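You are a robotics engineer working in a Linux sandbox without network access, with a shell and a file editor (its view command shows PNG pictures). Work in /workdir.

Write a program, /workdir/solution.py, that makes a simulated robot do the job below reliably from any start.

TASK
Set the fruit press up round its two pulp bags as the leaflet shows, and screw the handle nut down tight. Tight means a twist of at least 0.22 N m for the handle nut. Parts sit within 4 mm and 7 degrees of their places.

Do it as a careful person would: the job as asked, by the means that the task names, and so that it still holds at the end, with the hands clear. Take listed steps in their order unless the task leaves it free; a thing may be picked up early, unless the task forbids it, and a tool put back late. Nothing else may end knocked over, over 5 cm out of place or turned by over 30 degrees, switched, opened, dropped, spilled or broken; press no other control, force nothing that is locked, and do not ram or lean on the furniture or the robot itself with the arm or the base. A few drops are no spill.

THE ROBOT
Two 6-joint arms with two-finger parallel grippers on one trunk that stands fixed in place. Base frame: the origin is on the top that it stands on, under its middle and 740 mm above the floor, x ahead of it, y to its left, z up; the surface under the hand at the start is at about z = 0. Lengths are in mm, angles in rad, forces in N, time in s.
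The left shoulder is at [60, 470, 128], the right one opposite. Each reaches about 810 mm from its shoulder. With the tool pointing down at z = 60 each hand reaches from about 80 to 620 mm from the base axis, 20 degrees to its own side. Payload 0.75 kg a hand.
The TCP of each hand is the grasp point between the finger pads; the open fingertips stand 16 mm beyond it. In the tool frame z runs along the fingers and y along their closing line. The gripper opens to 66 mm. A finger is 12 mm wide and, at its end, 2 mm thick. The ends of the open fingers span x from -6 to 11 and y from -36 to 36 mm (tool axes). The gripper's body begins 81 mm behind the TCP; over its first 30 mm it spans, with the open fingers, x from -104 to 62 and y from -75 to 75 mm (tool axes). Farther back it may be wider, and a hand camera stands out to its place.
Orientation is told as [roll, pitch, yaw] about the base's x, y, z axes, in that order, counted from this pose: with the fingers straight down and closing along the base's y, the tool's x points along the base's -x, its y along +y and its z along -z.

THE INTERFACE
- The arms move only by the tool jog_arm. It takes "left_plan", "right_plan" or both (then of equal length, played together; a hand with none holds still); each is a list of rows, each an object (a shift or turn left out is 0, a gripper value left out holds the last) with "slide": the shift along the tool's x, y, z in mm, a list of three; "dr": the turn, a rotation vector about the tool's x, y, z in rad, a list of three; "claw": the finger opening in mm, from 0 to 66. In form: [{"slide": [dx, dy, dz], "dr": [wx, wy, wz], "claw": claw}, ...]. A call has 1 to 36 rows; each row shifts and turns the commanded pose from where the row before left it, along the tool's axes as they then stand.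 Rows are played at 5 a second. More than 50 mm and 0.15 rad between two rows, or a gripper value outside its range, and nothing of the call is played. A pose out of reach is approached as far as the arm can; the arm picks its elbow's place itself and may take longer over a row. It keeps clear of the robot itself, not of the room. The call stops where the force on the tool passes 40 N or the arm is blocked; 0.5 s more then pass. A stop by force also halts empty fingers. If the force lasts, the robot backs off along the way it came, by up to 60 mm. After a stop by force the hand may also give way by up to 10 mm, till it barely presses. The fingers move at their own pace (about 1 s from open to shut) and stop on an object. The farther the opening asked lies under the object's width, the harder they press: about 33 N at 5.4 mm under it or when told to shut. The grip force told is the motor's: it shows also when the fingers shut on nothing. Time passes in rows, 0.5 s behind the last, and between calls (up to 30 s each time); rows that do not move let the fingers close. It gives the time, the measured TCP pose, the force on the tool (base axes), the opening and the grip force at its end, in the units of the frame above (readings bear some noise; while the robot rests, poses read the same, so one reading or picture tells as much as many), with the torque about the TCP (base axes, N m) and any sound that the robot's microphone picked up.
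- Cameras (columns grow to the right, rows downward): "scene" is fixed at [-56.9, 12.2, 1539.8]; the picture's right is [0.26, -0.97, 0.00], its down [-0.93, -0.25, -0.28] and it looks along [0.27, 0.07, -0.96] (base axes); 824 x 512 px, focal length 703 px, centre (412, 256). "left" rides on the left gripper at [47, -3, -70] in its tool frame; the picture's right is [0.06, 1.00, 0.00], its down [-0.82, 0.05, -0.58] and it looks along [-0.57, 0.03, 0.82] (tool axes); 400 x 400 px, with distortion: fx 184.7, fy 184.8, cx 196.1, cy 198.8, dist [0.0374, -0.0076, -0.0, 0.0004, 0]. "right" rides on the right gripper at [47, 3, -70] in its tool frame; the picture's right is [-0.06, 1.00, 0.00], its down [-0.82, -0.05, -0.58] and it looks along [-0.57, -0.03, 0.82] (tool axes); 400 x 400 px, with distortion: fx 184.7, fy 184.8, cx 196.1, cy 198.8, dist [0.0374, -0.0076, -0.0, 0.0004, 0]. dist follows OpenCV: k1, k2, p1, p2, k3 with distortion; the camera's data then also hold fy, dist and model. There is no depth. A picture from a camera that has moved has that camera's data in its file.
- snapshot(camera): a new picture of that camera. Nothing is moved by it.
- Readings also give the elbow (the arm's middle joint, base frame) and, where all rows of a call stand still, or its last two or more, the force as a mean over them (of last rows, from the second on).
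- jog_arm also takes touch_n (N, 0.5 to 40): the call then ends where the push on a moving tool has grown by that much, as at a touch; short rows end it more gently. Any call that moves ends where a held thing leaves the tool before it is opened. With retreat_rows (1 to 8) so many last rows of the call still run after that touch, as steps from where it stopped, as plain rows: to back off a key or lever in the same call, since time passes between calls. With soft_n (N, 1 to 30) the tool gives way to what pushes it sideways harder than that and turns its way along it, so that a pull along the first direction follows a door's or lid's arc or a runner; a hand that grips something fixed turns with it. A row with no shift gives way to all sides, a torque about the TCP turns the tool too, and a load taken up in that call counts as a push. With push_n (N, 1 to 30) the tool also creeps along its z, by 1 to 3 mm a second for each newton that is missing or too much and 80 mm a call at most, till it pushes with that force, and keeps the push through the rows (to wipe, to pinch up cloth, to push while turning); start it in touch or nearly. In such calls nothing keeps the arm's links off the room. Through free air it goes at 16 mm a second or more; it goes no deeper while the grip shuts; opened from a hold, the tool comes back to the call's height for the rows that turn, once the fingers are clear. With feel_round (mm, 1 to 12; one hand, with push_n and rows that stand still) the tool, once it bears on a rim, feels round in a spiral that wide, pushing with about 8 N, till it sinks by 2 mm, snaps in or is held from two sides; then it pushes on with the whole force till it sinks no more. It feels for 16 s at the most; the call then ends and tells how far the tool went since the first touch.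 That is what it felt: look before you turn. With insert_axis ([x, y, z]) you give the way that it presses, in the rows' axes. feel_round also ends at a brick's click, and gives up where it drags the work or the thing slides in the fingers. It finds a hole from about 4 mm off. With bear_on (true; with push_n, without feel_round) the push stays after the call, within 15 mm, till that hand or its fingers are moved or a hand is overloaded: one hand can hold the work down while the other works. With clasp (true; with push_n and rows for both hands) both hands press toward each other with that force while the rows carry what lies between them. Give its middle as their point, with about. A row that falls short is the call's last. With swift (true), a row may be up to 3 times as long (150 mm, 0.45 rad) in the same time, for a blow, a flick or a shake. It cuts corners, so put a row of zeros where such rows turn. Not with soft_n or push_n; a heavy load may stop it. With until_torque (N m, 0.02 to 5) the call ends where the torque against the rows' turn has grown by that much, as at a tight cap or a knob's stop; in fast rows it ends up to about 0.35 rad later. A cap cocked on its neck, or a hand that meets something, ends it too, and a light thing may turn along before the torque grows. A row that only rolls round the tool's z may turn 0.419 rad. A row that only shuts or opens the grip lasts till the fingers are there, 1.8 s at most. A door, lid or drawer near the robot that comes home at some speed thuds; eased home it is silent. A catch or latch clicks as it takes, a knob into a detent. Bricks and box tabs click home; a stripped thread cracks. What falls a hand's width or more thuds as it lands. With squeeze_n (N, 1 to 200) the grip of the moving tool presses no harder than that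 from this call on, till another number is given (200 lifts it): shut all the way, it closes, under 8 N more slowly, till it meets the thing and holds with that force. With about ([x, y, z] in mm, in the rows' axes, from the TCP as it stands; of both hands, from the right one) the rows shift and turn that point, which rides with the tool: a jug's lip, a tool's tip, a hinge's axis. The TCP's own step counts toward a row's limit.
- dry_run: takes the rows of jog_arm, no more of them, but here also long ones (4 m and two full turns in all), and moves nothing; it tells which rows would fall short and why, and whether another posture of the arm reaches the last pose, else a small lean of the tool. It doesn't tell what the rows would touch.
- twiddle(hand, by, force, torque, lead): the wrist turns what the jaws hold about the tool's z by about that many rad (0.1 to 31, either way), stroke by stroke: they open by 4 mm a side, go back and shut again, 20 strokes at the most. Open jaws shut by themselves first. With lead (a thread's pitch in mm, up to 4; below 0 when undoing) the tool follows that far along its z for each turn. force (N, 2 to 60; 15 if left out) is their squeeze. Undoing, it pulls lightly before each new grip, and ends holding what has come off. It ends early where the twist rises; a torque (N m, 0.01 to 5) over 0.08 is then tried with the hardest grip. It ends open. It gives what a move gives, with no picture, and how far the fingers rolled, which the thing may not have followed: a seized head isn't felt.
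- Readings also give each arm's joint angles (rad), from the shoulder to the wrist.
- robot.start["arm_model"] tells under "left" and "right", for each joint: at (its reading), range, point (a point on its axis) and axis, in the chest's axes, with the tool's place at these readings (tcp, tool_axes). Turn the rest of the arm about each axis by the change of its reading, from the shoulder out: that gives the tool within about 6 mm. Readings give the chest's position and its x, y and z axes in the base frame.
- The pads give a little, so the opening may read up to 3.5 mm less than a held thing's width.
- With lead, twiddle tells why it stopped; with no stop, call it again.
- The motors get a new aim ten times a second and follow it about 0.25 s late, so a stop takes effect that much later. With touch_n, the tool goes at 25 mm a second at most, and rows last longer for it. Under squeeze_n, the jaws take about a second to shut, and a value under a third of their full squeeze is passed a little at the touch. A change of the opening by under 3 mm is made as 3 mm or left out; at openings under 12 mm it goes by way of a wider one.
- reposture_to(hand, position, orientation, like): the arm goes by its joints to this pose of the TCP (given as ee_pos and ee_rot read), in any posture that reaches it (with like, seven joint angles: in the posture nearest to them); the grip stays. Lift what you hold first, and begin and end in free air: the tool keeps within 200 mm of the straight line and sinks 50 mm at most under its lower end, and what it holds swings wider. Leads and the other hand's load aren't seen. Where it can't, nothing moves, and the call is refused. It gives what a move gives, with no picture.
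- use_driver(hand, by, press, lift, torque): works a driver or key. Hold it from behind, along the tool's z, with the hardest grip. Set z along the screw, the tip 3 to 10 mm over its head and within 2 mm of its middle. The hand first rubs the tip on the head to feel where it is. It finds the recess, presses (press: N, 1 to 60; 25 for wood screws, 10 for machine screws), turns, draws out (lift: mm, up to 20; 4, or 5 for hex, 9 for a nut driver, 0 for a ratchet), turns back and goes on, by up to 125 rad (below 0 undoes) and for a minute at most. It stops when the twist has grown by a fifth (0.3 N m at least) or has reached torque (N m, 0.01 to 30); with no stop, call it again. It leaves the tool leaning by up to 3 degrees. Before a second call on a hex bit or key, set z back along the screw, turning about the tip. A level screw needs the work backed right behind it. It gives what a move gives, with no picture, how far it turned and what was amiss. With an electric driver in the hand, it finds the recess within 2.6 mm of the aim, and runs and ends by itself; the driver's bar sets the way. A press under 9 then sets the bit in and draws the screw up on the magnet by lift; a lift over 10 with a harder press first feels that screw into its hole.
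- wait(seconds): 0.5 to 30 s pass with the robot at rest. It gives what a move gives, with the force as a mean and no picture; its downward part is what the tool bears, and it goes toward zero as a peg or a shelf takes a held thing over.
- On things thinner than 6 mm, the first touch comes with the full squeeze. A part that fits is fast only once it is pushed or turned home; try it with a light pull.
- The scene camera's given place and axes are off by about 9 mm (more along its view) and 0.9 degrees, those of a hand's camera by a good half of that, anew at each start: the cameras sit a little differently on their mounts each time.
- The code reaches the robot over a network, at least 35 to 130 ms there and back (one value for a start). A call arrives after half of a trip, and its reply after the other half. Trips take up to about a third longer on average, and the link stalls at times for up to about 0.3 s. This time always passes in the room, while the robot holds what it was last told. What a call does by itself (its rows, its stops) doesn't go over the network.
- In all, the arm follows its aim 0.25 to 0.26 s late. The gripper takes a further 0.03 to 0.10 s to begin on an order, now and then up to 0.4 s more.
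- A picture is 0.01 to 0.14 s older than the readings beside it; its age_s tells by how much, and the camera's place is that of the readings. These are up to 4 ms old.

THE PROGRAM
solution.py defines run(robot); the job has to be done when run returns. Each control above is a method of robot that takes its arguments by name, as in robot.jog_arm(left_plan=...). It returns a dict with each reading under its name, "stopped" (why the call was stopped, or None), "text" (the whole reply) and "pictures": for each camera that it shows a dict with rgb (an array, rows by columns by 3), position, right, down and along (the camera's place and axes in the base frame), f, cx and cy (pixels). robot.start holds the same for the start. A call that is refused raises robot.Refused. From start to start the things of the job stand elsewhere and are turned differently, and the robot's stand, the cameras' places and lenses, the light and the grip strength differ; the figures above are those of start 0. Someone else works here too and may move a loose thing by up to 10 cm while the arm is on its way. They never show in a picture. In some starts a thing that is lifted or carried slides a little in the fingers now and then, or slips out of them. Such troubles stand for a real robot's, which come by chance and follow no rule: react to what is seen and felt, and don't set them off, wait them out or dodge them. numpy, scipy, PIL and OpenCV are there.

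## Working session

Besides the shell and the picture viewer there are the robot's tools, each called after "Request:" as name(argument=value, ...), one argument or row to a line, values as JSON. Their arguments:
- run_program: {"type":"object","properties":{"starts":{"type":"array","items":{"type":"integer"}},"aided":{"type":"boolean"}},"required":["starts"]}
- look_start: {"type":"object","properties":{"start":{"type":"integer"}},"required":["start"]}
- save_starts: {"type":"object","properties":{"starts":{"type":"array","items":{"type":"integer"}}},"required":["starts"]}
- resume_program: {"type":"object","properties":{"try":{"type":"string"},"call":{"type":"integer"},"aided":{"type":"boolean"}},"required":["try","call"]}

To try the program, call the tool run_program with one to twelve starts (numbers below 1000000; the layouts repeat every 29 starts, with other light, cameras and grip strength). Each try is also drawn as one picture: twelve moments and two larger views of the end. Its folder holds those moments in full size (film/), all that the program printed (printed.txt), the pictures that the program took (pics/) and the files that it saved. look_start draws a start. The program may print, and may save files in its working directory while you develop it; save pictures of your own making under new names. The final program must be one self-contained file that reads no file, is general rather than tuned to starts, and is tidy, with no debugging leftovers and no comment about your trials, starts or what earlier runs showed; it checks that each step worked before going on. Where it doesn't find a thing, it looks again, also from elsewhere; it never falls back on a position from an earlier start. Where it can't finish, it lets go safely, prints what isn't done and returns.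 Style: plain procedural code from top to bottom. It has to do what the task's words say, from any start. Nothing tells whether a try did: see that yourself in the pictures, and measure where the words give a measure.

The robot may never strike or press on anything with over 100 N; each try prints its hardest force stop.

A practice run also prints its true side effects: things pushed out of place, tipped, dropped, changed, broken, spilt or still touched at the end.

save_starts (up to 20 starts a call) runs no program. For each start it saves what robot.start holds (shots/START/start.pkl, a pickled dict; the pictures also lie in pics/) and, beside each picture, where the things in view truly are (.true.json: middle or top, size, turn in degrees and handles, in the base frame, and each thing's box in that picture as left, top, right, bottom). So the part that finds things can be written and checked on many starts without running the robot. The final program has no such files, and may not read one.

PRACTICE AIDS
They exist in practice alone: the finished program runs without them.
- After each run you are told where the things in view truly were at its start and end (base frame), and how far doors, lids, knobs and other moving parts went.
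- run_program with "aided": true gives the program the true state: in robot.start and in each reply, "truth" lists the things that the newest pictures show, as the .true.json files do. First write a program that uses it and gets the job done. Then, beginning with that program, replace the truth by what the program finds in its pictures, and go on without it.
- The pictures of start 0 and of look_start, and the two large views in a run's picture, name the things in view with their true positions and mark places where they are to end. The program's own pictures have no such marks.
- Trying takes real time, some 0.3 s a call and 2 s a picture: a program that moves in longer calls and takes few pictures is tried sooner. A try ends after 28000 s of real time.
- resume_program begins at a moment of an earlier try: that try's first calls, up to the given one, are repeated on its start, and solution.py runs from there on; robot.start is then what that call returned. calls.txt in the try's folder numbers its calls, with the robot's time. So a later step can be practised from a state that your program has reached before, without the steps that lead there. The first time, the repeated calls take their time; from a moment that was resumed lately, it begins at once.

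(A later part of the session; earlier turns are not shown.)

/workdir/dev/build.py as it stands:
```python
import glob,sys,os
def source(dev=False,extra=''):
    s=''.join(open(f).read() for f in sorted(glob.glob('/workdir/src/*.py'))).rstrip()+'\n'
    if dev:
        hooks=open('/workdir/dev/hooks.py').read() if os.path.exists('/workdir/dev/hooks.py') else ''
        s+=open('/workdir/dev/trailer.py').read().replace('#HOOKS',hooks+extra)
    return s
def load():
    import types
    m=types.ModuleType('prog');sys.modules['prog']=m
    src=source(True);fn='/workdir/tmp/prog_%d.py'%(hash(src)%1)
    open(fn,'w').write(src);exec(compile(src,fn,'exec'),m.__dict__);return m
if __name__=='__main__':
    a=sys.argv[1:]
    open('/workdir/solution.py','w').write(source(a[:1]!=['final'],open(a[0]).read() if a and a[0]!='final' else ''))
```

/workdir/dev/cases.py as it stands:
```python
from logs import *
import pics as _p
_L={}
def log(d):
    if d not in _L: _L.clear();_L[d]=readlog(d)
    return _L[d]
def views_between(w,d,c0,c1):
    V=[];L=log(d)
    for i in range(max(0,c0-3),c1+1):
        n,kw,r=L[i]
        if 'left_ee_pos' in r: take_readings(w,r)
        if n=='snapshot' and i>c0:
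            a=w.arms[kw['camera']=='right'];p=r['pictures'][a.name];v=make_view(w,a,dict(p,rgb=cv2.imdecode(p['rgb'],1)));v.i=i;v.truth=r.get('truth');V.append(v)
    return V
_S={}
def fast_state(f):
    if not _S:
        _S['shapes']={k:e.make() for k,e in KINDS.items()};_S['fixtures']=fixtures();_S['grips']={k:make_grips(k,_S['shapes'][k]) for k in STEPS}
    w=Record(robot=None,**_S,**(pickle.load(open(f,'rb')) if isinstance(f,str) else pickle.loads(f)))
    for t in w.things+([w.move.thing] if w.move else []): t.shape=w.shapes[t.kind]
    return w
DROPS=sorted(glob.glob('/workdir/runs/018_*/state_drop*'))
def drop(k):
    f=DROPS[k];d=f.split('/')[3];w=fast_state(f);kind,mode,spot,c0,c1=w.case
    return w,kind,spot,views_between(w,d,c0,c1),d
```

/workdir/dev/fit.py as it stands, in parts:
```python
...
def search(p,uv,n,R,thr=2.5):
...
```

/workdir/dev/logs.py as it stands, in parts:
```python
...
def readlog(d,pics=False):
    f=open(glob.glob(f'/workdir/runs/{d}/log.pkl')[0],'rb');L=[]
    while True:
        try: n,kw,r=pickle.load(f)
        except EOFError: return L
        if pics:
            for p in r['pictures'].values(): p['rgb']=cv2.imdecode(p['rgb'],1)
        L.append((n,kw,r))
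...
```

View /workdir/start0/pics/000_scene.png

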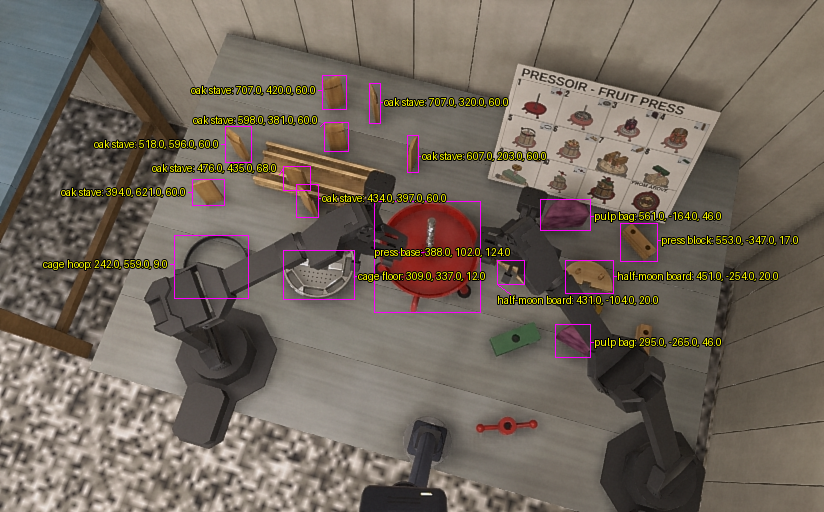

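```bash
cd /workdir; grep -H "Mishap" runs/01[1-7]_*/printed.txt | sed 's/runs\///; s/\/printed.txt//' | cut -c1-110 | awk -F: '{k=$1; $1=""; $2=""; a[k]=a[k] " |" $0} END{for(k in a) print k, a[k]}' | sort | cut -c1-420; cat tmp/y6.py; cat dev/logs.py
```

```text
017_start16  |   a stave is no longer as it was. |   a stave is no longer as it was. |   a stave slipped out of the left hand. |   a washer slipped out of the right hand. |   a washer slipped out of the right hand. |   a nut slipped out of the right hand. |   the grip on the nut's hub missed. |   the grip on the nut's hub missed. |   the grip on the nut's hub missed. |   the grip on the nut's hub missed. |   the grip
017_start18  |   a floor slipped out of the left hand. |   a floor is no longer as it was. |   no way to bring a floor to its place. |   no way to bring a floor to its place. |   no way to bring a floor to its place. |   no way to bring a floor to its place.
017_start19  |   a stave does not sit right. |   a stave slipped out of the left hand. |   a stave slipped out of the left hand.
017_start20  |   a hoop is no longer as it was. |   the grip on a board missed. |   a plate slipped out of the right hand.
017_start22  |   a stave is not to be found. |   the left arm was stopped in row 5 (left hand)  the force on the tool passed its limit at 4 |   a stave is not to be found. |   a stave is not to be found. |   a stave is not to be found. |   a stave is not to be found. |   a stave is not to be found.
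017_start23  |   a washer is no longer as it was. |   the grip on a washer missed. |   the grip on a washer missed. |   the grip on a washer missed. |   the grip on a washer missed. |   the grip on a washer missed.
017_start24  |   a board slipped out of the right hand. |   a block slipped out of the right hand. |   the grip on a block missed. |   a block is no longer as it was.
017_start26  |   the left arm was stopped in row 6 (left hand)  the arm was blocked. |   the left arm was stopped in row 6 (left hand)  the arm was blocked. |   the left arm was stopped in row 5 (left hand)  the arm was blocked. |   a stave is no longer as it was. |   a stave is not to be found. |   a stave is not to be found. |   a stave is not to be found. |   a stave is not to be found. |   a stave is not to be fo
017_start27  |   a stave is no longer as it was. |   a hoop does not sit right. |   a block is no longer as it was.
017_start28  |   a floor is no longer as it was. |   a stave is no longer as it was. |   a stave does not go down into its place. |   a stave is no longer as it was.
import sys;sys.path.insert(0,'dev')
from cases import *
ims=[]
for k in ([int(a) for a in sys.argv[1:]] or range(len(DROPS))):
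    w,kind,spot,V,d=drop(k)
    w.fixtures=fixtures()
    t=time.time()
    area=[(a-200,a+200) for a in spot[:2]]
    th=discover_fallen(w,V,area,kind)
    if th is None: print(k,kind,None);continue
    m=middle_of(th)
    print(k,kind,'merit %.2f sup %.2f n %d'%(th.merit,th.support,th.points_seen),m.round(),'up',th.pose[2,:3].round(2),'low %.1f'%apply(th.pose,th.shape.skin)[:,2].min(),'%.0fs'%(time.time()-t),flush=True)
    for v in views_of(V,m,2):
        c=project(v.lens,apply(inv(v.pose),m))[0].clip(70,330).astype(int)
        im=v.rgb[...,::-1].copy();p=edge_points(v,th,w.things+[th])
        for u in project(v.lens,apply(inv(v.pose)@th.pose,p.points)): im[int(u[1]+.5),int(u[0]+.5)]=(255,255,0)
        ims.append(cv2.putText(im[c[1]-70:c[1]+70,c[0]-70:c[0]+70].copy(),f'{k} {kind} {th.merit:.2f}',(2,12),0,.4,(0,255,255)))
while len(ims)%12: ims.append(ims[0]*0)
cv2.imwrite('tmp/a.png',np.vstack([np.hstack(ims[i:i+12]) for i in range(0,len(ims),12)]))
from surv import *
def readlog(d,pics=False):
    f=open(glob.glob(f'/workdir/runs/{d}/log.pkl')[0],'rb');L=[]
    while True:
        try: n,kw,r=pickle.load(f)
        except EOFError: return L
        if pics:
            for p in r['pictures'].values(): p['rgb']=cv2.imdecode(p['rgb'],1)
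        L.append((n,kw,r))
def lags(d):
    L=readlog(d);out={}
    for h,s in (('left',-1),('right',1)):
        a=Record(sense=s,stand=shift(60,-470.*s,128),offsets=np.zeros(6));aim=rp(L[0][2],h);R=[]
        for i,(n,kw,r) in enumerate(L):
            if n!='jog_arm': continue
            path=[aim]
            for row in kw.get(h+'_plan',[]):
                aim=aim@step_pose(np.r_[row.get('slide',[0]*3),row.get('dr',[0]*3)]);path.append(aim)
            if r['stopped']: break
            R.append(Record(i=i,t=r['time'],moved=h+'_plan' in kw,c=solve_joints(a,np.array(path)),q=solve_joints(a,rp(r,h)),F=np.array(r[h+'_ft_force']),w=r[h+'_grip_width'],gf=r[h+'_gripper_force'],aim=aim,M=rp(r,h)))
        out[h]=R
    return out
def world_from(L):
    return make_world(Record(start=L[0][2]))
def views_from(w,L,idx=None):
    V=[]
    for i,(n,kw,r) in enumerate(L):
        if 'left_ee_pos' in r: take_readings(w,r)
        if n=='snapshot' and (idx is None or i in idx) and kw['camera']!='scene':
            a=w.arms[kw['camera']=='right'];v=make_view(w,a,r['pictures'][a.name]);v.i=i;V.append(v)
    return V
def state(d,n):
    return load_state(glob.glob(f'/workdir/runs/{d}/state_{n:02d}_*')[0],None)
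```

```bash
cd /workdir; cat tmp/x2.py; cat dev/fake.py; cat tmp/v8.py
```

```text
def run(robot):
    w = make_world(robot)
    rise_from_start(w)
    map_table(w, survey(w, swing))
    w.tray = of_kind(w, "base")[0].pose @ shift(z=49)
    seed = int(abs(robot.start["left_ee_pos"][0]) * 10 + abs(robot.start["right_ee_pos"][1]) * 10)
    rng = np.random.default_rng(seed)
    kinds = ["floor", "bag", "stave", "board", "block", "nut", "plate", "bag", "board", "hoop", "washer"]
    kinds = [kinds[k] for k in rng.permutation(len(kinds))[:6]]
    for n, kind in enumerate(kinds):
        try:
            w.move = None
            things = [t for t in of_kind(w, kind)]
            if not things: continue
            picks = np.array([pick_prices(w, t) + w.grips[kind].prices for t in things])
            c = cheapest(picks)
            if not c: continue
            i, a, g = c[0]
            seat = free_places(w, kind)[0][0]
            move = make_move(w, things[i], a, g, seat, True)
            arm, thing = move.arm, move.thing
            travel(w, other_arm(w, arm), PARKED)
            travel(w, arm, holder_postures(move)[0], move.opening)
            pick(w, move)
            room = room_round(w, arm)
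            mode = rng.choice(["flip", "side", "press", "heap"], p=[.35, .3, .15, .2])
            if kind == "stave": mode = rng.choice(["press", "heap"])
            spots = free_spots(thing.shape, np.eye(4), room)[0][::18, :3, 3]
            goal = None
            for trial in range(3000):
                p = spots[rng.integers(len(spots))].copy()
                if mode == "press": p = w.tray[:3, 3] + [*(70 * unit(rng.normal(size=2))), 40]
                if mode == "heap":
                    o = [t for t in w.things if t.kind in ("rack", "board", "block", "plate", "hoop", "floor") and t is not thing]
                    p = middle_of(o[rng.integers(len(o))]) + [*rng.normal(size=2) * 25, 10]
                ang = {"flip": 180, "side": 90}.get(mode, rng.uniform(0, 60)) + rng.normal() * (10 + trial / 100)
                R = turn(Z, rng.uniform(0, 7)) @ turn(X, ang * DEG) @ turn(Z, rng.uniform(0, 7)) @ shift(*-thing.shape.middle)
                pose = shift(p[0], p[1], p[2] + rng.uniform(15, 60 + trial / 20) - apply(R, thing.shape.skin)[:, Z].min()) @ R
                q = reach(arm, pose @ inv(arm.grip))
                if np.isfinite(q).all() and strain(q) + burden(arm, q, kind) < 2 and clearance(room, arm, q, arm.opening, load_points(arm)) > 14:
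                    goal = q
                    break
            if goal is None:
                say("no drop pose", kind, mode); goal = arm.joints
            travel(w, arm, goal)
            arm.load = None
            w.things = [t for t in w.things if t is not thing]
            set_fingers(w, arm, 66)
            spot = middle_of(thing)
            glide(w, arm, arm.tool @ shift(z=-40), 14)
            w.fixtures = np.vstack([w.fixtures] + [circle(r, z, 30, spot[:2]) for r in (30, 70) for z in (10, 40, 70)])
            points = np.vstack([circle(radius, 25, 12, spot[:2]) for radius in (30, 70, 110)])
            c0 = _D.calls
            views = look_round(w, points, 165, w.things)
            w.case = (kind, mode, spot, c0, _D.calls)
            save_state(w, "drop%d" % n)
            say("CASE", kind, mode, spot.round(), len(views))
        except RuntimeError as e:
            say("mishap", e)
            for arm in w.arms:
                if arm.load:
                    arm.load = None; set_fingers(w, arm, 66)
from surv import *
class Fake:
    """kinematic stand-in: checks row limits, returns readings, no real pictures"""
    def __init__(s,n):
        s.start=pickle.load(open(f'/workdir/shots/{n%29}/start.pkl','rb'));s.r={k:v for k,v in s.start.items() if k!='pictures'};s.r['stopped']=None
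        s.M={h:rp(s.r,h) for h in ('left','right')};s.mount={h:inv(s.M[h])@camera_pose(s.start['pictures'][h]) for h in s.M};s.Refused=KeyError;s.t=0;s.n=0;s.pics=0;s.trace=[]
    def jog_arm(s,**kw):
        for h in s.M:
            rows=kw.get(h+'_plan',[]);assert len(rows)<=36
            for r in rows:
                d=np.array(r.get('slide',[0,0,0]));a=np.array(r.get('dr',[0,0,0]));assert norm(d)<=50 and norm(a)<=.15,(d,a)
                s.M[h]=s.M[h]@step_pose(np.r_[d,a]);s.t+=.2;s.trace.append((h,s.M[h]))
                if 'claw' in r: s.r[h+'_grip_width']=r['claw']
            s.r[h+'_ee_pos']=s.M[h][:3,3].tolist();s.r[h+'_ee_rot']=Rotation.from_matrix((s.M[h]@FINGERS_DOWN)[:3,:3]).as_euler('xyz').tolist()
        s.t+=.55;s.n+=1;s.r['time']=s.t;return dict(s.r)
    def snapshot(s,camera):
        C=s.M[camera]@s.mount[camera];s.pics+=1
        return dict(pictures={camera:dict(s.start['pictures'][camera],position=C[:3,3],right=C[:3,0],down=C[:3,1],along=C[:3,2])})
import sys;sys.path.insert(0,'dev')
from fake import *
import io
prog.locate=lambda w,a,t:None
prog.fit_to_press=lambda w,v,t,*a:setattr(t,'support',1)
prog.filling=lambda *a:(1,1)
prog.aims_for=lambda a,j:tool_pose(a.told,j);prog.tr=lambda *a:out.append(' '.join(map(str,a)))
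tk=prog.take_readings
def take(w,r):
    tk(w,r)
    for n in of_kind(w,'nut'):
        if n.placed and height_over(n,w.tray)<183:
            for a in w.arms:a.torque=np.array([0,0,.5])
prog.take_readings=take
def sf(w,arm,o,**k): jog(w,arm,[{'claw':o or (w.move.width if w.move else 35)}])
prog.set_fingers=sf
for s in map(int,sys.argv[1:]):
    out=[];f=Fake(s);w=make_world(f);rise_from_start(w);swing(w,w.arms[0],PARKED)
    fs=[x for x in glob.glob('runs/*/state_01_floor*') if int(x.split('/')[1].split('start')[1])%29==s]
    w.things=[make_thing(w,x.kind,x.pose) for x in (pickle.load(open(sorted(fs)[-1],'rb'))['things'] if fs else pickle.load(open(f'tmp/det{s}.pkl','rb'))[0].things)]
    w.tray=w.things[0].pose@shift(z=49);t=time.time()
    ok=assemble(w);withdraw(w)
    g=[int(o.split()[-1]) for o in out if 'mingap' in o];t0=[o for o in out if 'SCREW' in o]
    print(s,ok,'cpu',round(time.time()-t),'sim',round(f.t),'calls',f.n,'pics',f.pics,'noroute',sum('route None' in o for o in out),'travels',len(g),sorted(g)[:10],'strokes',sum('stroke' in o for o in out))
open('tmp/o1.txt','w').write('\n'.join(out))
```

```bash
cd /workdir; grep -H "slipped" runs/01[1-7]_*/printed.txt | sed 's/runs\///; s/\/printed.txt//' | cut -c1-100; for d in runs/017_start{16,18,19,20,24}; do echo == $d; grep -n -B5 "RECOVER" $d/trace.txt | grep -v "^--" | cut -c1-110 | grep -E "travel|route|fingers|MOVE|RECOVER|lower|fit " | head -0; done; python - <<'E'
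import sys;sys.path.insert(0,'dev')
from logs import *
for d in ['017_start16','017_start18','017_start19','017_start20','017_start24']:
    L=readlog(d)
    for i,(n,kw,r) in enumerate(L):
        if 'left the tool' in str(r.get('stopped')):
            h='left' if 'left_plan' in kw else 'right'
            print(d,i,h,len(kw[h+'_plan']),r['stopped'][:60],r[h+'_ee_pos'])
E
```

```text
012_start0:    raise RuntimeError(f"a part slipped out of the {arm.name} hand")
012_start0:RuntimeError: a part slipped out of the right hand
014_start15:Trying again: a board slipped out of the right hand.
014_start15:Trying again: a board slipped out of the right hand.
017_start16:Mishap: a stave slipped out of the left hand.
017_start16:Mishap: a washer slipped out of the right hand.
017_start16:Mishap: a washer slipped out of the right hand.
017_start16:Mishap: a nut slipped out of the right hand.
017_start18:Mishap: a floor slipped out of the left hand.
017_start19:Mishap: a stave slipped out of the left hand.
017_start19:Mishap: a stave slipped out of the left hand.
017_start20:Mishap: a plate slipped out of the right hand.
017_start24:Mishap: a board slipped out of the right hand.
017_start24:Mishap: a block slipped out of the right hand.
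== runs/017_start16
== runs/017_start18
== runs/017_start19
== runs/017_start20
== runs/017_start24
017_start16 359 left 23 stopped in row 17 (left hand): the held thing left the tool; [205.8, 174.2, 209.9]
017_start16 670 right 29 stopped in row 6 (right hand): the held thing left the tool; [262.8, -269.8, 148.3]
017_start16 693 right 29 stopped in row 20 (right hand): the held thing left the tool [323.2, -35.6, 259.2]
017_start16 750 right 23 stopped in row 13 (right hand): the held thing left the tool [296.0, -101.2, 272.1]
017_start16 969 left 23 stopped in row 23 (left hand): the held thing left the tool; [420.5, 122.6, 275.7]
017_start18 63 left 14 stopped in row 6 (left hand): the held thing left the tool;  [288.3, 152.4, 312.6]
017_start19 387 left 24 stopped in row 8 (left hand): the held thing left the tool;  [295.1, 330.2, 275.8]
017_start19 467 left 26 stopped in row 6 (left hand): the held thing left the tool;  [333.0, 243.6, 183.7]
017_start20 555 right 27 stopped in row 6 (right hand): the held thing left the tool; [145.9, -201.7, 193.3]
017_start24 435 right 36 stopped in row 7 (right hand): the held thing left the tool; [404.7, -218.4, 122.2]
017_start24 533 right 6 stopped in row 6 (right hand): the held thing left the tool; [321.5, -361.8, 66.3]
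```

```bash
cd /workdir; python dev/build.py >/dev/null; python tmp/y6.py 2>&1 | cut -c1-120
```

```text
0 bag merit 0.75 sup 0.76 n 644 [ 402. -318.   19.] up [-0.99 -0.1  -0.01] low -1.0 1s
1 nut merit 0.65 sup 0.65 n 752 [119.  32.  15.] up [ 0. -0.  1.] low -1.4 1s
2 bag merit 0.71 sup 0.72 n 599 [202. 223.  18.] up [-0.99 -0.11 -0.01] low -2.0 1s
3 plate merit 0.43 sup 0.47 n 708 [369. 104.  71.] up [-0.09 -0.19 -0.98] low 48.2 1s
4 stave merit 0.69 sup 0.72 n 837 [390.  50.  77.] up [ 0.95 -0.12  0.3 ] low 50.3 2s
5 board merit 0.73 sup 0.75 n 525 [589.  13.  23.] up [-0.05 -0.07  1.  ] low -1.0 1s
6 bag merit 0.67 sup 0.68 n 615 [  90. -176.   19.] up [-0.99 -0.1  -0.02] low -1.3 1s
7 stave merit 0.39 sup 0.43 n 773 [369.  62.  56.] up [-1.   -0.05  0.02] low 48.6 2s
8 nut merit 0.62 sup 0.62 n 615 [568. -89.  14.] up [-0.01  0.    1.  ] low -2.9 1s
9 plate merit 0.83 sup 0.84 n 472 [ 249. -266.   11.] up [0.01 0.   1.  ] low -0.6 1s
10 stave merit 0.69 sup 0.70 n 400 [515.  49.  37.] up [-0.75  0.01 -0.66] low -2.0 2s
11 floor merit 0.63 sup 0.63 n 3306 [337. 239.  12.] up [0.02 0.01 1.  ] low -1.3 2s
12 board merit 0.79 sup 0.83 n 888 [ 39. 141.  20.] up [-0.01  0.01  1.  ] low -0.1 1s
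13 nut merit 0.44 sup 0.44 n 741 [343. -24.  67.] up [ 0.01  0.06 -1.  ] low 48.7 1s
14 board merit 0.71 sup 0.71 n 763 [360. -71.  20.] up [-0.01  0.01  1.  ] low -0.9 2s
15 nut merit 0.17 sup 0.17 n 736 [338.  90.  74.] up [-0.01  0.57 -0.82] low 50.4 2s
16 block merit 0.73 sup 0.75 n 648 [ 149. -159.   12.] up [ 0.01 -1.   -0.01] low -0.3 1s
17 plate merit 0.79 sup 0.80 n 295 [  17. -219.   12.] up [ 0. -0. -1.] low 0.7 1s
18 bag merit 0.29 sup 0.32 n 614 [ 349. -185.   43.] up [ 0.96 -0.26 -0.07] low 7.6 1s
19 floor merit 0.33 sup 0.33 n 1521 [  5. 226. 105.] up [ 0.52 -0.46 -0.73] low 41.7 1s
20 block merit 0.83 sup 0.84 n 660 [ 193. -288.   17.] up [-0. -0. -1.] low -0.4 1s
21 hoop merit 0.50 sup 0.53 n 2455 [226. 123.  28.] up [-0.17  0.19  0.97] low 1.1 2s
22 nut merit 0.52 sup 0.52 n 625 [356.   5.  68.] up [-0.15 -0.99  0.02] low 50.2 2s
23 bag merit 0.82 sup 0.84 n 489 [ 319. -236.   46.] up [0.   0.01 1.  ] low -0.2 2s
24 stave merit 0.72 sup 0.72 n 942 [219.  -7.   6.] up [ 1.   -0.   -0.01] low -1.3 1s
25 washer merit 0.59 sup 0.69 n 354 [341. -40.   4.] up [-0.02  0.01 -1.  ] low -1.9 1s
26 hoop merit 0.41 sup 0.46 n 2231 [496.  22.  59.] up [ 0.37  0.31 -0.87] low 15.7 2s
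27 bag merit 0.79 sup 0.82 n 628 [ 57. 122.  20.] up [-0.99  0.13 -0.  ] low -0.6 1s
28 washer merit 0.70 sup 0.79 n 389 [ 215. -252.    5.] up [0.   0.03 1.  ] low -1.2 1s
29 board merit 0.68 sup 0.71 n 1019 [ 411. -299.   20.] up [-0.  0.  1.] low -0.2 2s
30 nut merit 0.68 sup 0.69 n 491 [260. -25.  18.] up [ 0.15 -0.99 -0.03] low -0.2 1s
31 bag merit 0.61 sup 0.62 n 460 [ 458. -221.   19.] up [-0.97  0.23 -0.  ] low -1.8 1s
32 board merit 0.78 sup 0.80 n 763 [ 564. -414.   20.] up [0.01 0.   1.  ] low -0.7 1s
33 block merit 0.81 sup 0.82 n 626 [116.  77.  12.] up [-0.   -1.    0.01] low -0.5 1s
34 bag merit 0.74 sup 0.75 n 660 [326. -48.  70.] up [0.48 0.18 0.86] low 12.7 1s
35 floor merit 0.60 sup 0.60 n 1042 [283. 270.  13.] up [ 0.02  0.01 -1.  ] low -0.9 2s
```

```bash
cd /workdir; python - <<'E'
import re,glob,numpy as np,collections
S=collections.defaultdict(list);T=collections.defaultdict(list);Lc=collections.defaultdict(list)
for f in sorted(glob.glob('runs/017_*/trace.txt')):
    kind=None
    for l in open(f):
        m=re.search(r'MOVE \d+ (\w+) \w+ (\w+)',l)
        if m: kind=m[1]+('' if m[2]=='final' else '*')
        v=lambda:[float(x) for x in re.search(r'\((.*?)\)',l)[1].replace('|','').split()]
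        if 'lower True' in l: S[kind].append(v())
        if 'seated' in l: T[kind].append(v())
        if 'locate' in l: Lc[kind.strip('*')].append(v()+[float(re.search(r'merit (\S+)',l)[1])])
np.set_printoptions(precision=1,suppress=True,linewidth=200)
for k in S:
    a=np.abs(S[k]);print('%-8s'%k,len(a),'lower p90',np.percentile(a,90,0),'max',a.max(0),end='')
    if T[k]: b=np.abs(T[k]);print('  seated max',b.max(0),end='')
    print()
for k in Lc:
    a=np.abs(Lc[k]);print('%-8s'%k,len(a),'loc p90',np.percentile(a[:,:6],90,0),'max',a[:,:6].max(0),'merit',np.sort(a[:,6])[:5]*100,np.median(a[:,6]))
E
cat dev/mkbench.py; cat dev/ed.py dev/surv.py | head -60; cat tmp/w7.py tmp/v3.py
```

```text
floor    11 lower p90 [1.1 1.3 1.  0.6 0.3 0.3] max [1.3 1.3 1.1 0.7 0.4 0.3]  seated max [0.9 0.8 0.8 0.5 0.3 0.5]
block*   9 lower p90 [1.1 1.8 1.3 0.6 0.3 0.3] max [1.3 2.  1.4 0.8 0.5 0.4]
bag      22 lower p90 [1.1 1.7 1.2 0.6 0.4 0.4] max [1.4 1.9 2.6 0.7 0.6 0.5]  seated max [1.8 3.1 1.  1.7 1.  1.6]
bag*     6 lower p90 [1.4 2.6 1.1 1.1 0.3 0.3] max [1.4 3.6 1.5 1.2 0.3 0.4]
stave    80 lower p90 [1.6 1.7 1.4 0.6 0.6 0.5] max [2.5 3.3 3.  1.1 1.  1.2]  seated max [2.5 3.  2.8 2.  2.7 1.3]
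stave*   20 lower p90 [2.6 1.7 1.5 0.6 0.6 0.8] max [3.3 2.9 1.9 0.9 0.9 0.9]
hoop     10 lower p90 [2.  2.2 2.2 0.6 0.6 0.2] max [2.5 2.5 3.  0.7 1.  0.3]  seated max [1.6 2.3 1.8 1.  0.6 0.6]
board    18 lower p90 [1.2 1.  1.5 0.5 0.3 0.4] max [1.8 1.2 1.8 0.7 1.2 0.4]  seated max [1.7 3.6 0.6 0.4 0.7 3.8]
block    18 lower p90 [0.9 0.8 2.  0.6 0.5 0.4] max [1.2 1.3 2.7 1.  0.8 0.6]  seated max [2.3 3.9 1.2 5.4 0.4 1.1]
plate    9 lower p90 [0.5 0.5 1.4 0.6 0.5 0.2] max [0.6 0.7 1.5 0.6 0.5 0.3]  seated max [1.2 1.6 0.5 0.4 0.7 0.4]
washer   8 lower p90 [0.5 0.9 1.9 0.7 0.6 0.4] max [0.5 1.2 2.5 0.7 0.8 0.5]  seated max [1.3 1.1 1.2 1.5 1.8 0.7]
nut      8 lower p90 [1.3 1.1 1.5 0.4 0.6 0.2] max [1.4 1.2 1.8 0.7 0.9 0.2]  seated max [0.7 0.7 2.3 1.4 1.  1.8]
board*   3 lower p90 [0.3 0.4 0.6 0.3 0.2 0.1] max [0.3 0.4 0.6 0.3 0.2 0.1]
floor    12 loc p90 [1.6 1.2 1.9 0.1 0.1 0.2] max [2.  1.9 2.4 0.1 0.1 0.2] merit [61. 70. 73. 73. 78.] 0.8
block    30 loc p90 [2.1 1.8 0.9 0.1 0.3 0.4] max [2.6 3.8 1.9 0.2 0.4 1.8] merit [75. 78. 79. 85. 85.] 0.87
bag      29 loc p90 [2.9 2.  1.  0.2 0.2 1. ] max [ 8.   3.8  1.3  0.4  0.3 16.5] merit [74. 75. 76. 77. 79.] 0.86
stave    104 loc p90 [2.1 2.1 0.8 0.2 0.5 1.1] max [3.8 4.7 1.9 0.3 0.7 8.8] merit [26. 44. 52. 54. 55.] 0.78
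hoop     10 loc p90 [1.9 2.2 2.1 0.2 0.3 1.2] max [2.3 3.1 3.4 0.5 0.3 1.4] merit [29. 37. 37. 39. 41.] 0.44499999999999995
board    23 loc p90 [2.  2.5 0.9 0.1 0.2 0.3] max [2.1 5.5 1.8 0.2 0.2 0.8] merit [71. 78. 81. 84. 85.] 0.88
plate    10 loc p90 [1.5 1.6 1.3 0.2 0.  0.4] max [2.1 2.1 2.1 0.2 0.  0.4] merit [61. 81. 81. 84. 84.] 0.845
washer   15 loc p90 [2.7 3.4 2.1 0.3 0.2 2.6] max [3.3 3.9 2.2 0.3 0.3 3. ] merit [36. 37. 50. 52. 52.] 0.62
nut      9 loc p90 [3.  0.9 1.2 0.1 0.4 0.4] max [3.7 1.8 1.4 0.1 0.7 0.7] merit [74. 74. 76. 76. 78.] 0.78
"""replays a run's own program on its log and dumps the inputs of all picture fits"""
import os;os.environ['OPENBLAS_NUM_THREADS']='1'
import sys,glob,pickle,types,cv2,copy
sys.path.insert(0,'/workdir/dev')
from pics import readlog
class Off(Exception): pass
class Replay:
    Refused=KeyError
    def __init__(s,L,i): s.L,s.i=L,i
    def nxt(s,n):
        s.i+=1
        if s.i>=len(s.L) or s.L[s.i][0]!=n: raise Off()
        r=dict(s.L[s.i][2])
        if n=='snapshot': r['pictures']={c:dict(p,rgb=cv2.imdecode(p['rgb'],1)) for c,p in r['pictures'].items()}
        return r
    def jog_arm(s,**k): return s.nxt('jog_arm')
    def snapshot(s,**k): return s.nxt('snapshot')
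for d in sys.argv[1:]:
    m=types.ModuleType('old');exec(open(f'/workdir/runs/{d}/solution.py').read(),m.__dict__);m.tr=m.say=lambda *a:None
    L=readlog(d);out=[]
    shapes={k:e.make() for k,e in m.KINDS.items()};grips={k:m.make_grips(k,shapes[k]) for k in m.GRIPS};fx=m.fixtures()
    def dump(w,tag,**k):
        dd={x:v for x,v in vars(w).items() if x not in('robot','shapes','grips','fixtures')}
        sh=[(t,t.shape) for t in w.things+[w.move.thing if w.move else w.things[0]]]
        for t,_ in sh: t.shape=None
        out.append((tag,w.robot.i,pickle.dumps(dd)))
        for t,s in sh: t.shape=s
    def wrap_(n):
        f=getattr(m,n)
        def g(w,*a):
            dump(w,(n,)+tuple(x.name if hasattr(x,'name') else x if isinstance(x,(int,float,type(None))) else 0 for x in a));return f(w,*a)
        setattr(m,n,g)
    for n in('locate','measure_load','check_seat','grip_hub'): wrap_(n)
    for f in sorted(glob.glob(f'/workdir/runs/{d}/state_[0-9s]*')):
        c=int(f.split('_c')[-1][:-4]);kind=f.split('_')[-2]
        w=m.Record(robot=Replay(L,c),fixtures=fx,shapes=shapes,grips=grips,**pickle.load(open(f,'rb')))
        for t in w.things: t.shape=shapes[t.kind]
        try:
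            if kind=='screw': m.screw_down(w)
            else: w.move=m.plan_move(w,kind);m.carry_out(w,w.move)
        except RuntimeError as e: pass
        except Off: print(d,f.split('/')[-1],'off',flush=True)
    pickle.dump(out,open(f'/workdir/bench/{d}.pkl','wb'));print(d,len(out),flush=True)
def sub(p,a,b,n=1):
    p='/workdir/src/'+p+'.py' if '/' not in p else p
    s=open(p).read();assert s.count(a)==n,(p,a,s.count(a));open(p,'w').write(s.replace(a,b))
def between(p,a,b,new):
    p='/workdir/src/'+p+'.py' if '/' not in p else p
    s=open(p).read();assert s.count(a)==1,(p,a,s.count(a));i=s.index(a);j=s.index(b,i+1) if b else len(s);open(p,'w').write(s[:i]+new+s[j:])
from P import *
def world(L):
    w=Record(shapes={k:v.make() for k,v in KINDS.items()},things=[],arms=[])
    for l,(name,s) in zip(L,(('left',-1),('right',1))):
        p=l['pic'];r=l['r']
        arm=Record(name=name,sense=s,stand=shift(60,-470.*s,128),offsets=np.zeros(6),errors=np.zeros(18),opening=66.,lens=Record(fx=p['f'],fy=p['fy'],cx=p['cx'],cy=p['cy'],k1=p['dist'][0],k2=p['dist'][1]))
        arm.told=Record(sense=s,stand=arm.stand,offsets=np.zeros(6),mount=inv(rp(r,name))@camera_pose(p));arm.mount=mount_from_fingers(arm,p['rgb'],r[name+'_grip_width'])
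        rgb=p['rgb'][:150].reshape(-1,3).astype(np.float32);arm.white=np.median(rgb[likeness(['grey'],rgb,np.array([128,120,108.]))[0]>.3],0)
        w.arms.append(arm)
    return w
def rp(r,h):
    M=shift(*r[h+'_ee_pos']);M[:3,:3]=Rotation.from_euler('xyz',r[h+'_ee_rot']).as_matrix();return M@FINGERS_DOWN
def views(w,L,tags=('survey',)):
    V=[]
    for l in L:
        if l['tag'] in tags and l['cam']!='scene':
            for a in w.arms: a.joints=solve_joints(a.told,rp(l['r'],a.name));a.opening=l['r'][a.name+'_grip_width']
            V.append(make_view(w,w.arms[l['cam']=='right'],l['pic']))
    return V
def draw(v,things,f=2,box=None,mask=True):
    im=v.rgb.copy()
    if mask: im[...,2][v.near<4000]=np.minimum(im[...,2][v.near<4000].astype(int)+50,255)
    x0,y0,x1,y1=box or (0,0,400,400);im=up(im[y0:y1,x0:x1],f)
    for t in things:
        p=edge_points(v,t,things)
        for u in project(v.lens,apply(inv(v.pose)@t.pose,p.points)): cv2.circle(im,tuple(np.round(((u-[x0,y0]+.5)*f-.5)*8).astype(int)),6,(0,255,255),-1,cv2.LINE_AA,3)
    return im
KIND={'press base':('base',90),'cage floor':('floor',90),'oak stave':('stave',90),'cage hoop':('hoop',90),'pulp bag':('bag',90),'half-moon board':('board',90),'press block':('block',90)}
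def true_things(w,s,doubt=None):
    T=[]
    for t in truth(s):
        if t['name'] not in KIND: continue
        k,d=KIND[t['name']]
        pose=shift(t['centre'][0],t['centre'][1],max(0,t['foot_top_z'][0]))@turn(Z,(t['yaw']+d)*DEG)
        if k=='bag': pose=pose@shift(-0.75)
        if k=='base': pose=pose@shift(3.2)
        T.append(make_thing(w,k,pose,spread(.4,.4,.2,.01,.01,.5) if doubt is None else doubt))
    return T

def compare(w,s):
    T=true_things(w,s);T=[t for t in T if of_kind(w,t.kind)]
    A=np.array([th.pose[:3,3] for th in T]);B=np.array([min((x.pose[:3,3] for x in of_kind(w,th.kind)),key=lambda x:norm(x-th.pose[:3,3])) for th in T]);ok=norm(A-B,axis=1)<30;A=A[ok];B=B[ok]
    off=np.eye(4);off[:3,:3]=Rotation.align_vectors(A-A.mean(0),B-B.mean(0))[0].as_matrix();off[:3,3]=A.mean(0)-off[:3,:3]@B.mean(0)
    out=[]
    for th in T:
        c=min(of_kind(w,th.kind),key=lambda x:norm((off@x.pose-th.pose)[:3,3]));d=inv(th.pose)@off@c.pose;P=KINDS[th.kind].period;out.append('%s %.1f/%.0f'%(th.kind[:2],norm(d[:3,3]),(heading(d)/DEG+P/2)%P-P/2))
    return 'n=%d scale %.2f%% '%(len(w.things),100*(np.sqrt(B.var(0).sum()/A.var(0).sum())-1))+' '.join(out)+'\n   merit '+' '.join('%s %.2f'%(t.kind[:2],t.merit) for t in w.things),off
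import sys;sys.path.insert(0,'dev')
from logs import *
prog.say=lambda *a:None
for d in sys.argv[1:]:
    s=int(d.split('start')[1]);t=time.time()
    if d<'010': L=pickle.load(open(f'runs/{d}/log.pkl','rb'));w=world(L);V=views(w,L)
    else: L=readlog(d,True);w=world_from(L);V=views_from(w,L,range(54))
    map_table(w,V);print(d,round(time.time()-t),compare(w,s%29)[0],flush=True)
import sys;sys.path.insert(0,'dev')
from sim import *
prog.tr=lambda *a:None
w=blank()
for s in map(int,sys.argv[1:]):
    layout(w,s);t=time.time();out=[]
    fs=[f for f in glob.glob('runs/*/state_01_floor*') if int(f.split('/')[1].split('start')[1])%29==s]
    if fs: w.things=[make_thing(w,x.kind,x.pose) for x in pickle.load(open(sorted(fs)[-1],'rb'))['things']]
    elif glob.glob(f'tmp/det{s}.pkl'): w.things=[make_thing(w,x.kind,x.pose) for x in pickle.load(open(f'tmp/det{s}.pkl','rb'))[0].things]
    w.tray=w.things[0].pose@shift(z=49)
    for kind in STEPS:
        while any(not x.placed for x in of_kind(w,kind)):
            try: m=plan_fetch(w,kind) or plan_move(w,kind)
            except RuntimeError as e:
                out.append('FAIL '+kind);x=[x for x in of_kind(w,kind) if not x.placed][0];x.pose=free_places(w,kind)[0][0];x.placed=True;continue
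            k=m.thing.kind;tilt=np.degrees(np.arccos(-m.grip[2,2]));g=clearance(make_room(w,[m.thing]),m.arm,reach(m.arm,pick_tools(m.thing.pose,m.grip)),m.width+GAPE).min()
            g2=0 if m.stations is None else clearance(make_room(w,[m.thing]),m.arm,reach(m.arm,put_tools(m.stations,m.seat,m.grip)),m.width+GAPE).min()
            sl=shoulder_load(m.arm,holder_postures(m),MASSES.get(k,0)).max()
            if k!=kind or not m.final or sl>11.5 or min(g,g2)<2 or tilt>55: out.append('%s%s%s%s%d/%d(%.0f,%.0f%s)'%('FETCH'*(k!=kind),k[:3],'' if m.final else '*' if m.stations is not None else 'TURN%d'%np.degrees(wrap(heading(m.seat)-heading(m.thing.pose))),m.arm.name[0].upper(),tilt+.5,m.width,g,g2,',%.1f'%sl if sl>11.5 else ''))
            m.thing.pose=m.seat;m.thing.placed=m.final;m.thing.regrips+=not m.final
            if m.thing.regrips>3: out.append('LOOP');m.thing.placed=True
    print(s,len(w.things),round(time.time()-t),' '.join(out),flush=True)
```

```bash
cd /workdir; cp -r src tmp/src_bak4; grep -h "update_map" runs/017_*/trace.txt | cut -c1-230 | head -24; python tmp/w7.py 017_start22 017_start26 017_start20 2>&1 | cut -c1-330; cat dev/sim.py dev/P.py | head -30
```

```text
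[243 469] update_map 3 views; missing [] ho 0.53 pl 0.81 wa 0.37 nu 0.65 st 0.59 st 0.54 bo 0.66 bo 0.65 bl 0.66 bl 0.60 st 0.57 st 0.37 st 0.43
[323 614] update_map 3 views; missing [] ho 0.53 pl 0.81 wa 0.37 nu 0.65 st 0.59 bo 0.66 bo 0.65 bl 0.66 bl 0.60 st 0.58
[374 712] update_map 7 views; missing [] ho 0.53 pl 0.81 wa 0.37 nu 0.65 bo 0.66 bo 0.65 bl 0.66 bl 0.60 st 0.55L
[685 1262] update_map 7 views; missing [] nu 0.62 wa 0.60
[710 1329] update_map 8 views; missing [] nu 0.62 wa 0.43
[765 1434] update_map 7 views; missing [] nu 0.72
[79 228] update_map 7 views; missing ['floor'] ba 0.85 ba 0.84 ho 0.59 pl 0.93 wa 0.64 nu 0.75 st 0.77 st 0.76 st 0.68 st 0.69 st 0.67 st 0.68 st 0.70 bo 0.76 bo 0.68 bl 0.90 st 0.71 bl 0.85
[127 373] update_map 20 views; missing [] ba 0.77 ba 0.88 ho 0.64 pl 0.74 wa 0.66 nu 0.81 st 0.74 st 0.77 st 0.64 st 0.71 st 0.62 st 0.68 st 0.66 bo 0.55 bo 0.75 bl 0.89 st 0.39 bl 0.84 fl 0.30
[138 411] update_map 4 views; missing ['hoop'] ba 0.77 ba 0.88 pl 0.74 wa 0.66 nu 0.81 st 0.74 st 0.77 st 0.64 st 0.71 st 0.62 st 0.68 st 0.66 bo 0.55 bo 0.75 bl 0.89 st 0.39 bl 0.84 fl 0.45
[185 550] update_map 20 views; missing [] fl 0.45 ba 0.76 ba 0.88 pl 0.75 wa 0.56 nu 0.81 st 0.75 st 0.77 st 0.63 st 0.73 st 0.63 st 0.64 st 0.65 bo 0.55 bo 0.76 bl 0.91 st 0.38 bl 0.87 ho 0.65
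[328 600] update_map 7 views; missing [] ho 0.56 pl 0.87 wa 0.64 nu 0.81 st 0.66 st 0.63 bo 0.67 bo 0.63 bl 0.81 bl 0.79 st 0.47
[402 736] update_map 7 views; missing [] ho 0.56 pl 0.87 wa 0.64 nu 0.81 st 0.63 bo 0.67 bo 0.63 bl 0.81 bl 0.79 st 0.48L
[483 921] update_map 7 views; missing [] ho 0.56 pl 0.87 wa 0.64 nu 0.81 bo 0.67 bo 0.63 bl 0.81 bl 0.79 st 0.54L
[372 663] update_map 7 views; missing [] pl 0.85 wa 0.67 nu 0.73 bo 0.67 bo 0.64 bl 0.84 bl 0.81 ho 0.53
[421 773] update_map 7 views; missing [] pl 0.85 bl 0.81 wa 0.67 nu 0.71 bo 0.63 bl 0.81 bo 0.77
[570 1026] update_map 7 views; missing [] nu 0.71 wa 0.68 pl 0.76
[101 302] update_map 20 views; missing ['stave'] fl 0.59 ba 0.80 ba 0.78 ho 0.48 pl 0.78 wa 0.51 nu 0.73 st 0.58 st 0.40 st 0.54 st 0.61 st 0.66 st 0.61 st 0.49 bo 0.63 bo 0.69 bl 0.80 bl 0.74
[143 429] update_map 18 views; missing ['stave'] fl 0.52 ba 0.70 ba 0.74 ho 0.44 pl 0.80 wa 0.39 nu 0.70 st 0.56 st 0.63 st 0.58 st 0.53 st 0.64 st 0.55 st 0.52 bo 0.61 bo 0.69 bl 0.80 bl 0.64
[185 555] update_map 18 views; missing ['stave'] fl 0.54 ba 0.78 ba 0.79 ho 0.48 pl 0.75 wa 0.42 nu 0.70 st 0.54 st 0.57 st 0.57 st 0.55 st 0.63 st 0.55 st 0.50 bo 0.68 bo 0.66 bl 0.85 bl 0.72
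[346 880] update_map 20 views; missing ['stave'] ho 0.49 pl 0.76 wa 0.49 nu 0.67 st 0.55 st 0.54 st 0.61 st 0.68 st 0.64 st 0.48 bo 0.64 bo 0.65 bl 0.72 bl 0.77
[388 1006] update_map 18 views; missing [] ho 0.43 pl 0.78 wa 0.39 nu 0.71 st 0.55 st 0.55 st 0.51 st 0.63 st 0.54 st 0.46 bo 0.61 bo 0.67 bl 0.66 bl 0.64 st 0.63 st 0.28
[541 1276] update_map 7 views; missing ['stave'] ho 0.43 pl 0.78 wa 0.39 nu 0.71 st 0.54 bo 0.61 bo 0.67 bl 0.64 bl 0.79 st 0.52
[588 1417] update_map 20 views; missing ['stave'] ho 0.50 pl 0.79 wa 0.51 nu 0.70 st 0.65 bo 0.65 bo 0.67 bl 0.75 bl 0.80 st 0.61
[630 1541] update_map 18 views; missing ['stave'] ho 0.45 pl 0.79 wa 0.40 nu 0.70 st 0.56 bo 0.61 bo 0.64 bl 0.66 bl 0.65 st 0.59
017_start22 37 n=21 scale 0.56% ba 1.4/0 fl 0.9/-0 st 1.3/1 st 99.7/176 st 0.7/-0 st 1.2/-1 st 1.3/0 st 3.0/-0 st 2.0/-1 st 2.5/-1 ho 1.4/0 ba 2.6/0 bo 2.1/0 bl 1.6/0 ba 2.7/1 bo 2.6/-1
   merit ba 0.36 ra 0.65 le 0.42 fl 0.56 ba 0.78 ba 0.75 ho 0.32 pl 0.77 wa 0.47 nu 0.71 st 0.57 st 0.54 st 0.52 st 0.52 st 0.62 st 0.55 st 0.52 bo 0.63 bo 0.60 bl 0.80 bl 0.75
017_start26 38 n=22 scale 0.47% ba 1.6/-0 fl 1.2/-0 st 1.6/-0 st 0.6/-1 st 1.7/-1 st 0.1/0 st 3.2/-1 st 0.5/-0 st 0.8/1 st 0.3/-0 ho 1.1/-0 ba 1.4/0 bo 1.4/0 bl 2.1/0 ba 2.1/1 bo 1.9/0
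   merit ba 0.45 ra 0.60 le 0.56 fl 0.65 ba 0.81 ba 0.71 ho 0.58 pl 0.83 wa 0.64 nu 0.80 st 0.67 st 0.64 st 0.62 st 0.62 st 0.64 st 0.60 st 0.62 st 0.57 bo 0.70 bo 0.63 bl 0.77 bl 0.76
017_start20 34 n=22 scale 0.53% ba 1.4/-0 fl 1.6/0 st 1.2/0 st 2.1/-1 st 0.5/-1 st 0.5/-0 st 2.1/-1 st 2.6/-1 st 0.4/-0 st 0.8/-1 ho 1.8/0 ba 2.3/1 bo 2.4/0 bl 2.0/0 ba 2.2/-0 bo 2.0/-0
   merit ba 0.48 ra 0.46 le 0.47 fl 0.76 ba 0.82 ba 0.83 ho 0.61 pl 0.85 wa 0.67 nu 0.73 st 0.70 st 0.69 st 0.69 st 0.68 st 0.67 st 0.72 st 0.51 st 0.51 bo 0.67 bo 0.64 bl 0.84 bl 0.81
from surv import *
def blank():
    w=Record(shapes={k:v.make() for k,v in KINDS.items()},things=[],arms=[],fixtures=fixtures())
    w.grips={k:make_grips(k,w.shapes[k]) for k in GRIPS}
    for name,s in (('left',-1),('right',1)):
        a=Record(name=name,sense=s,stand=shift(60,-470.*s,128),offsets=np.zeros(6),opening=66.,load=None,mount=np.eye(4));set_joints(a,PARKED);w.arms.append(a)
    return w
def layout(w,s):
    w.things=true_things(w,s)
    b=of_kind(w,'base')[0];w.tray=b.pose@shift(z=49)
    w.things.append(make_thing(w,'leaflet',shift(600,b.pose[1,3]-272)))
import os;os.environ['OPENBLAS_NUM_THREADS']='1'
import sys,pickle,time,glob;sys.path.insert(0,'/workdir/dev')
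import build;prog=build.load()
from prog import *
from sheet import sheet,up,lab
from truth import truth
np.set_printoptions(precision=2,suppress=True,linewidth=200)
```

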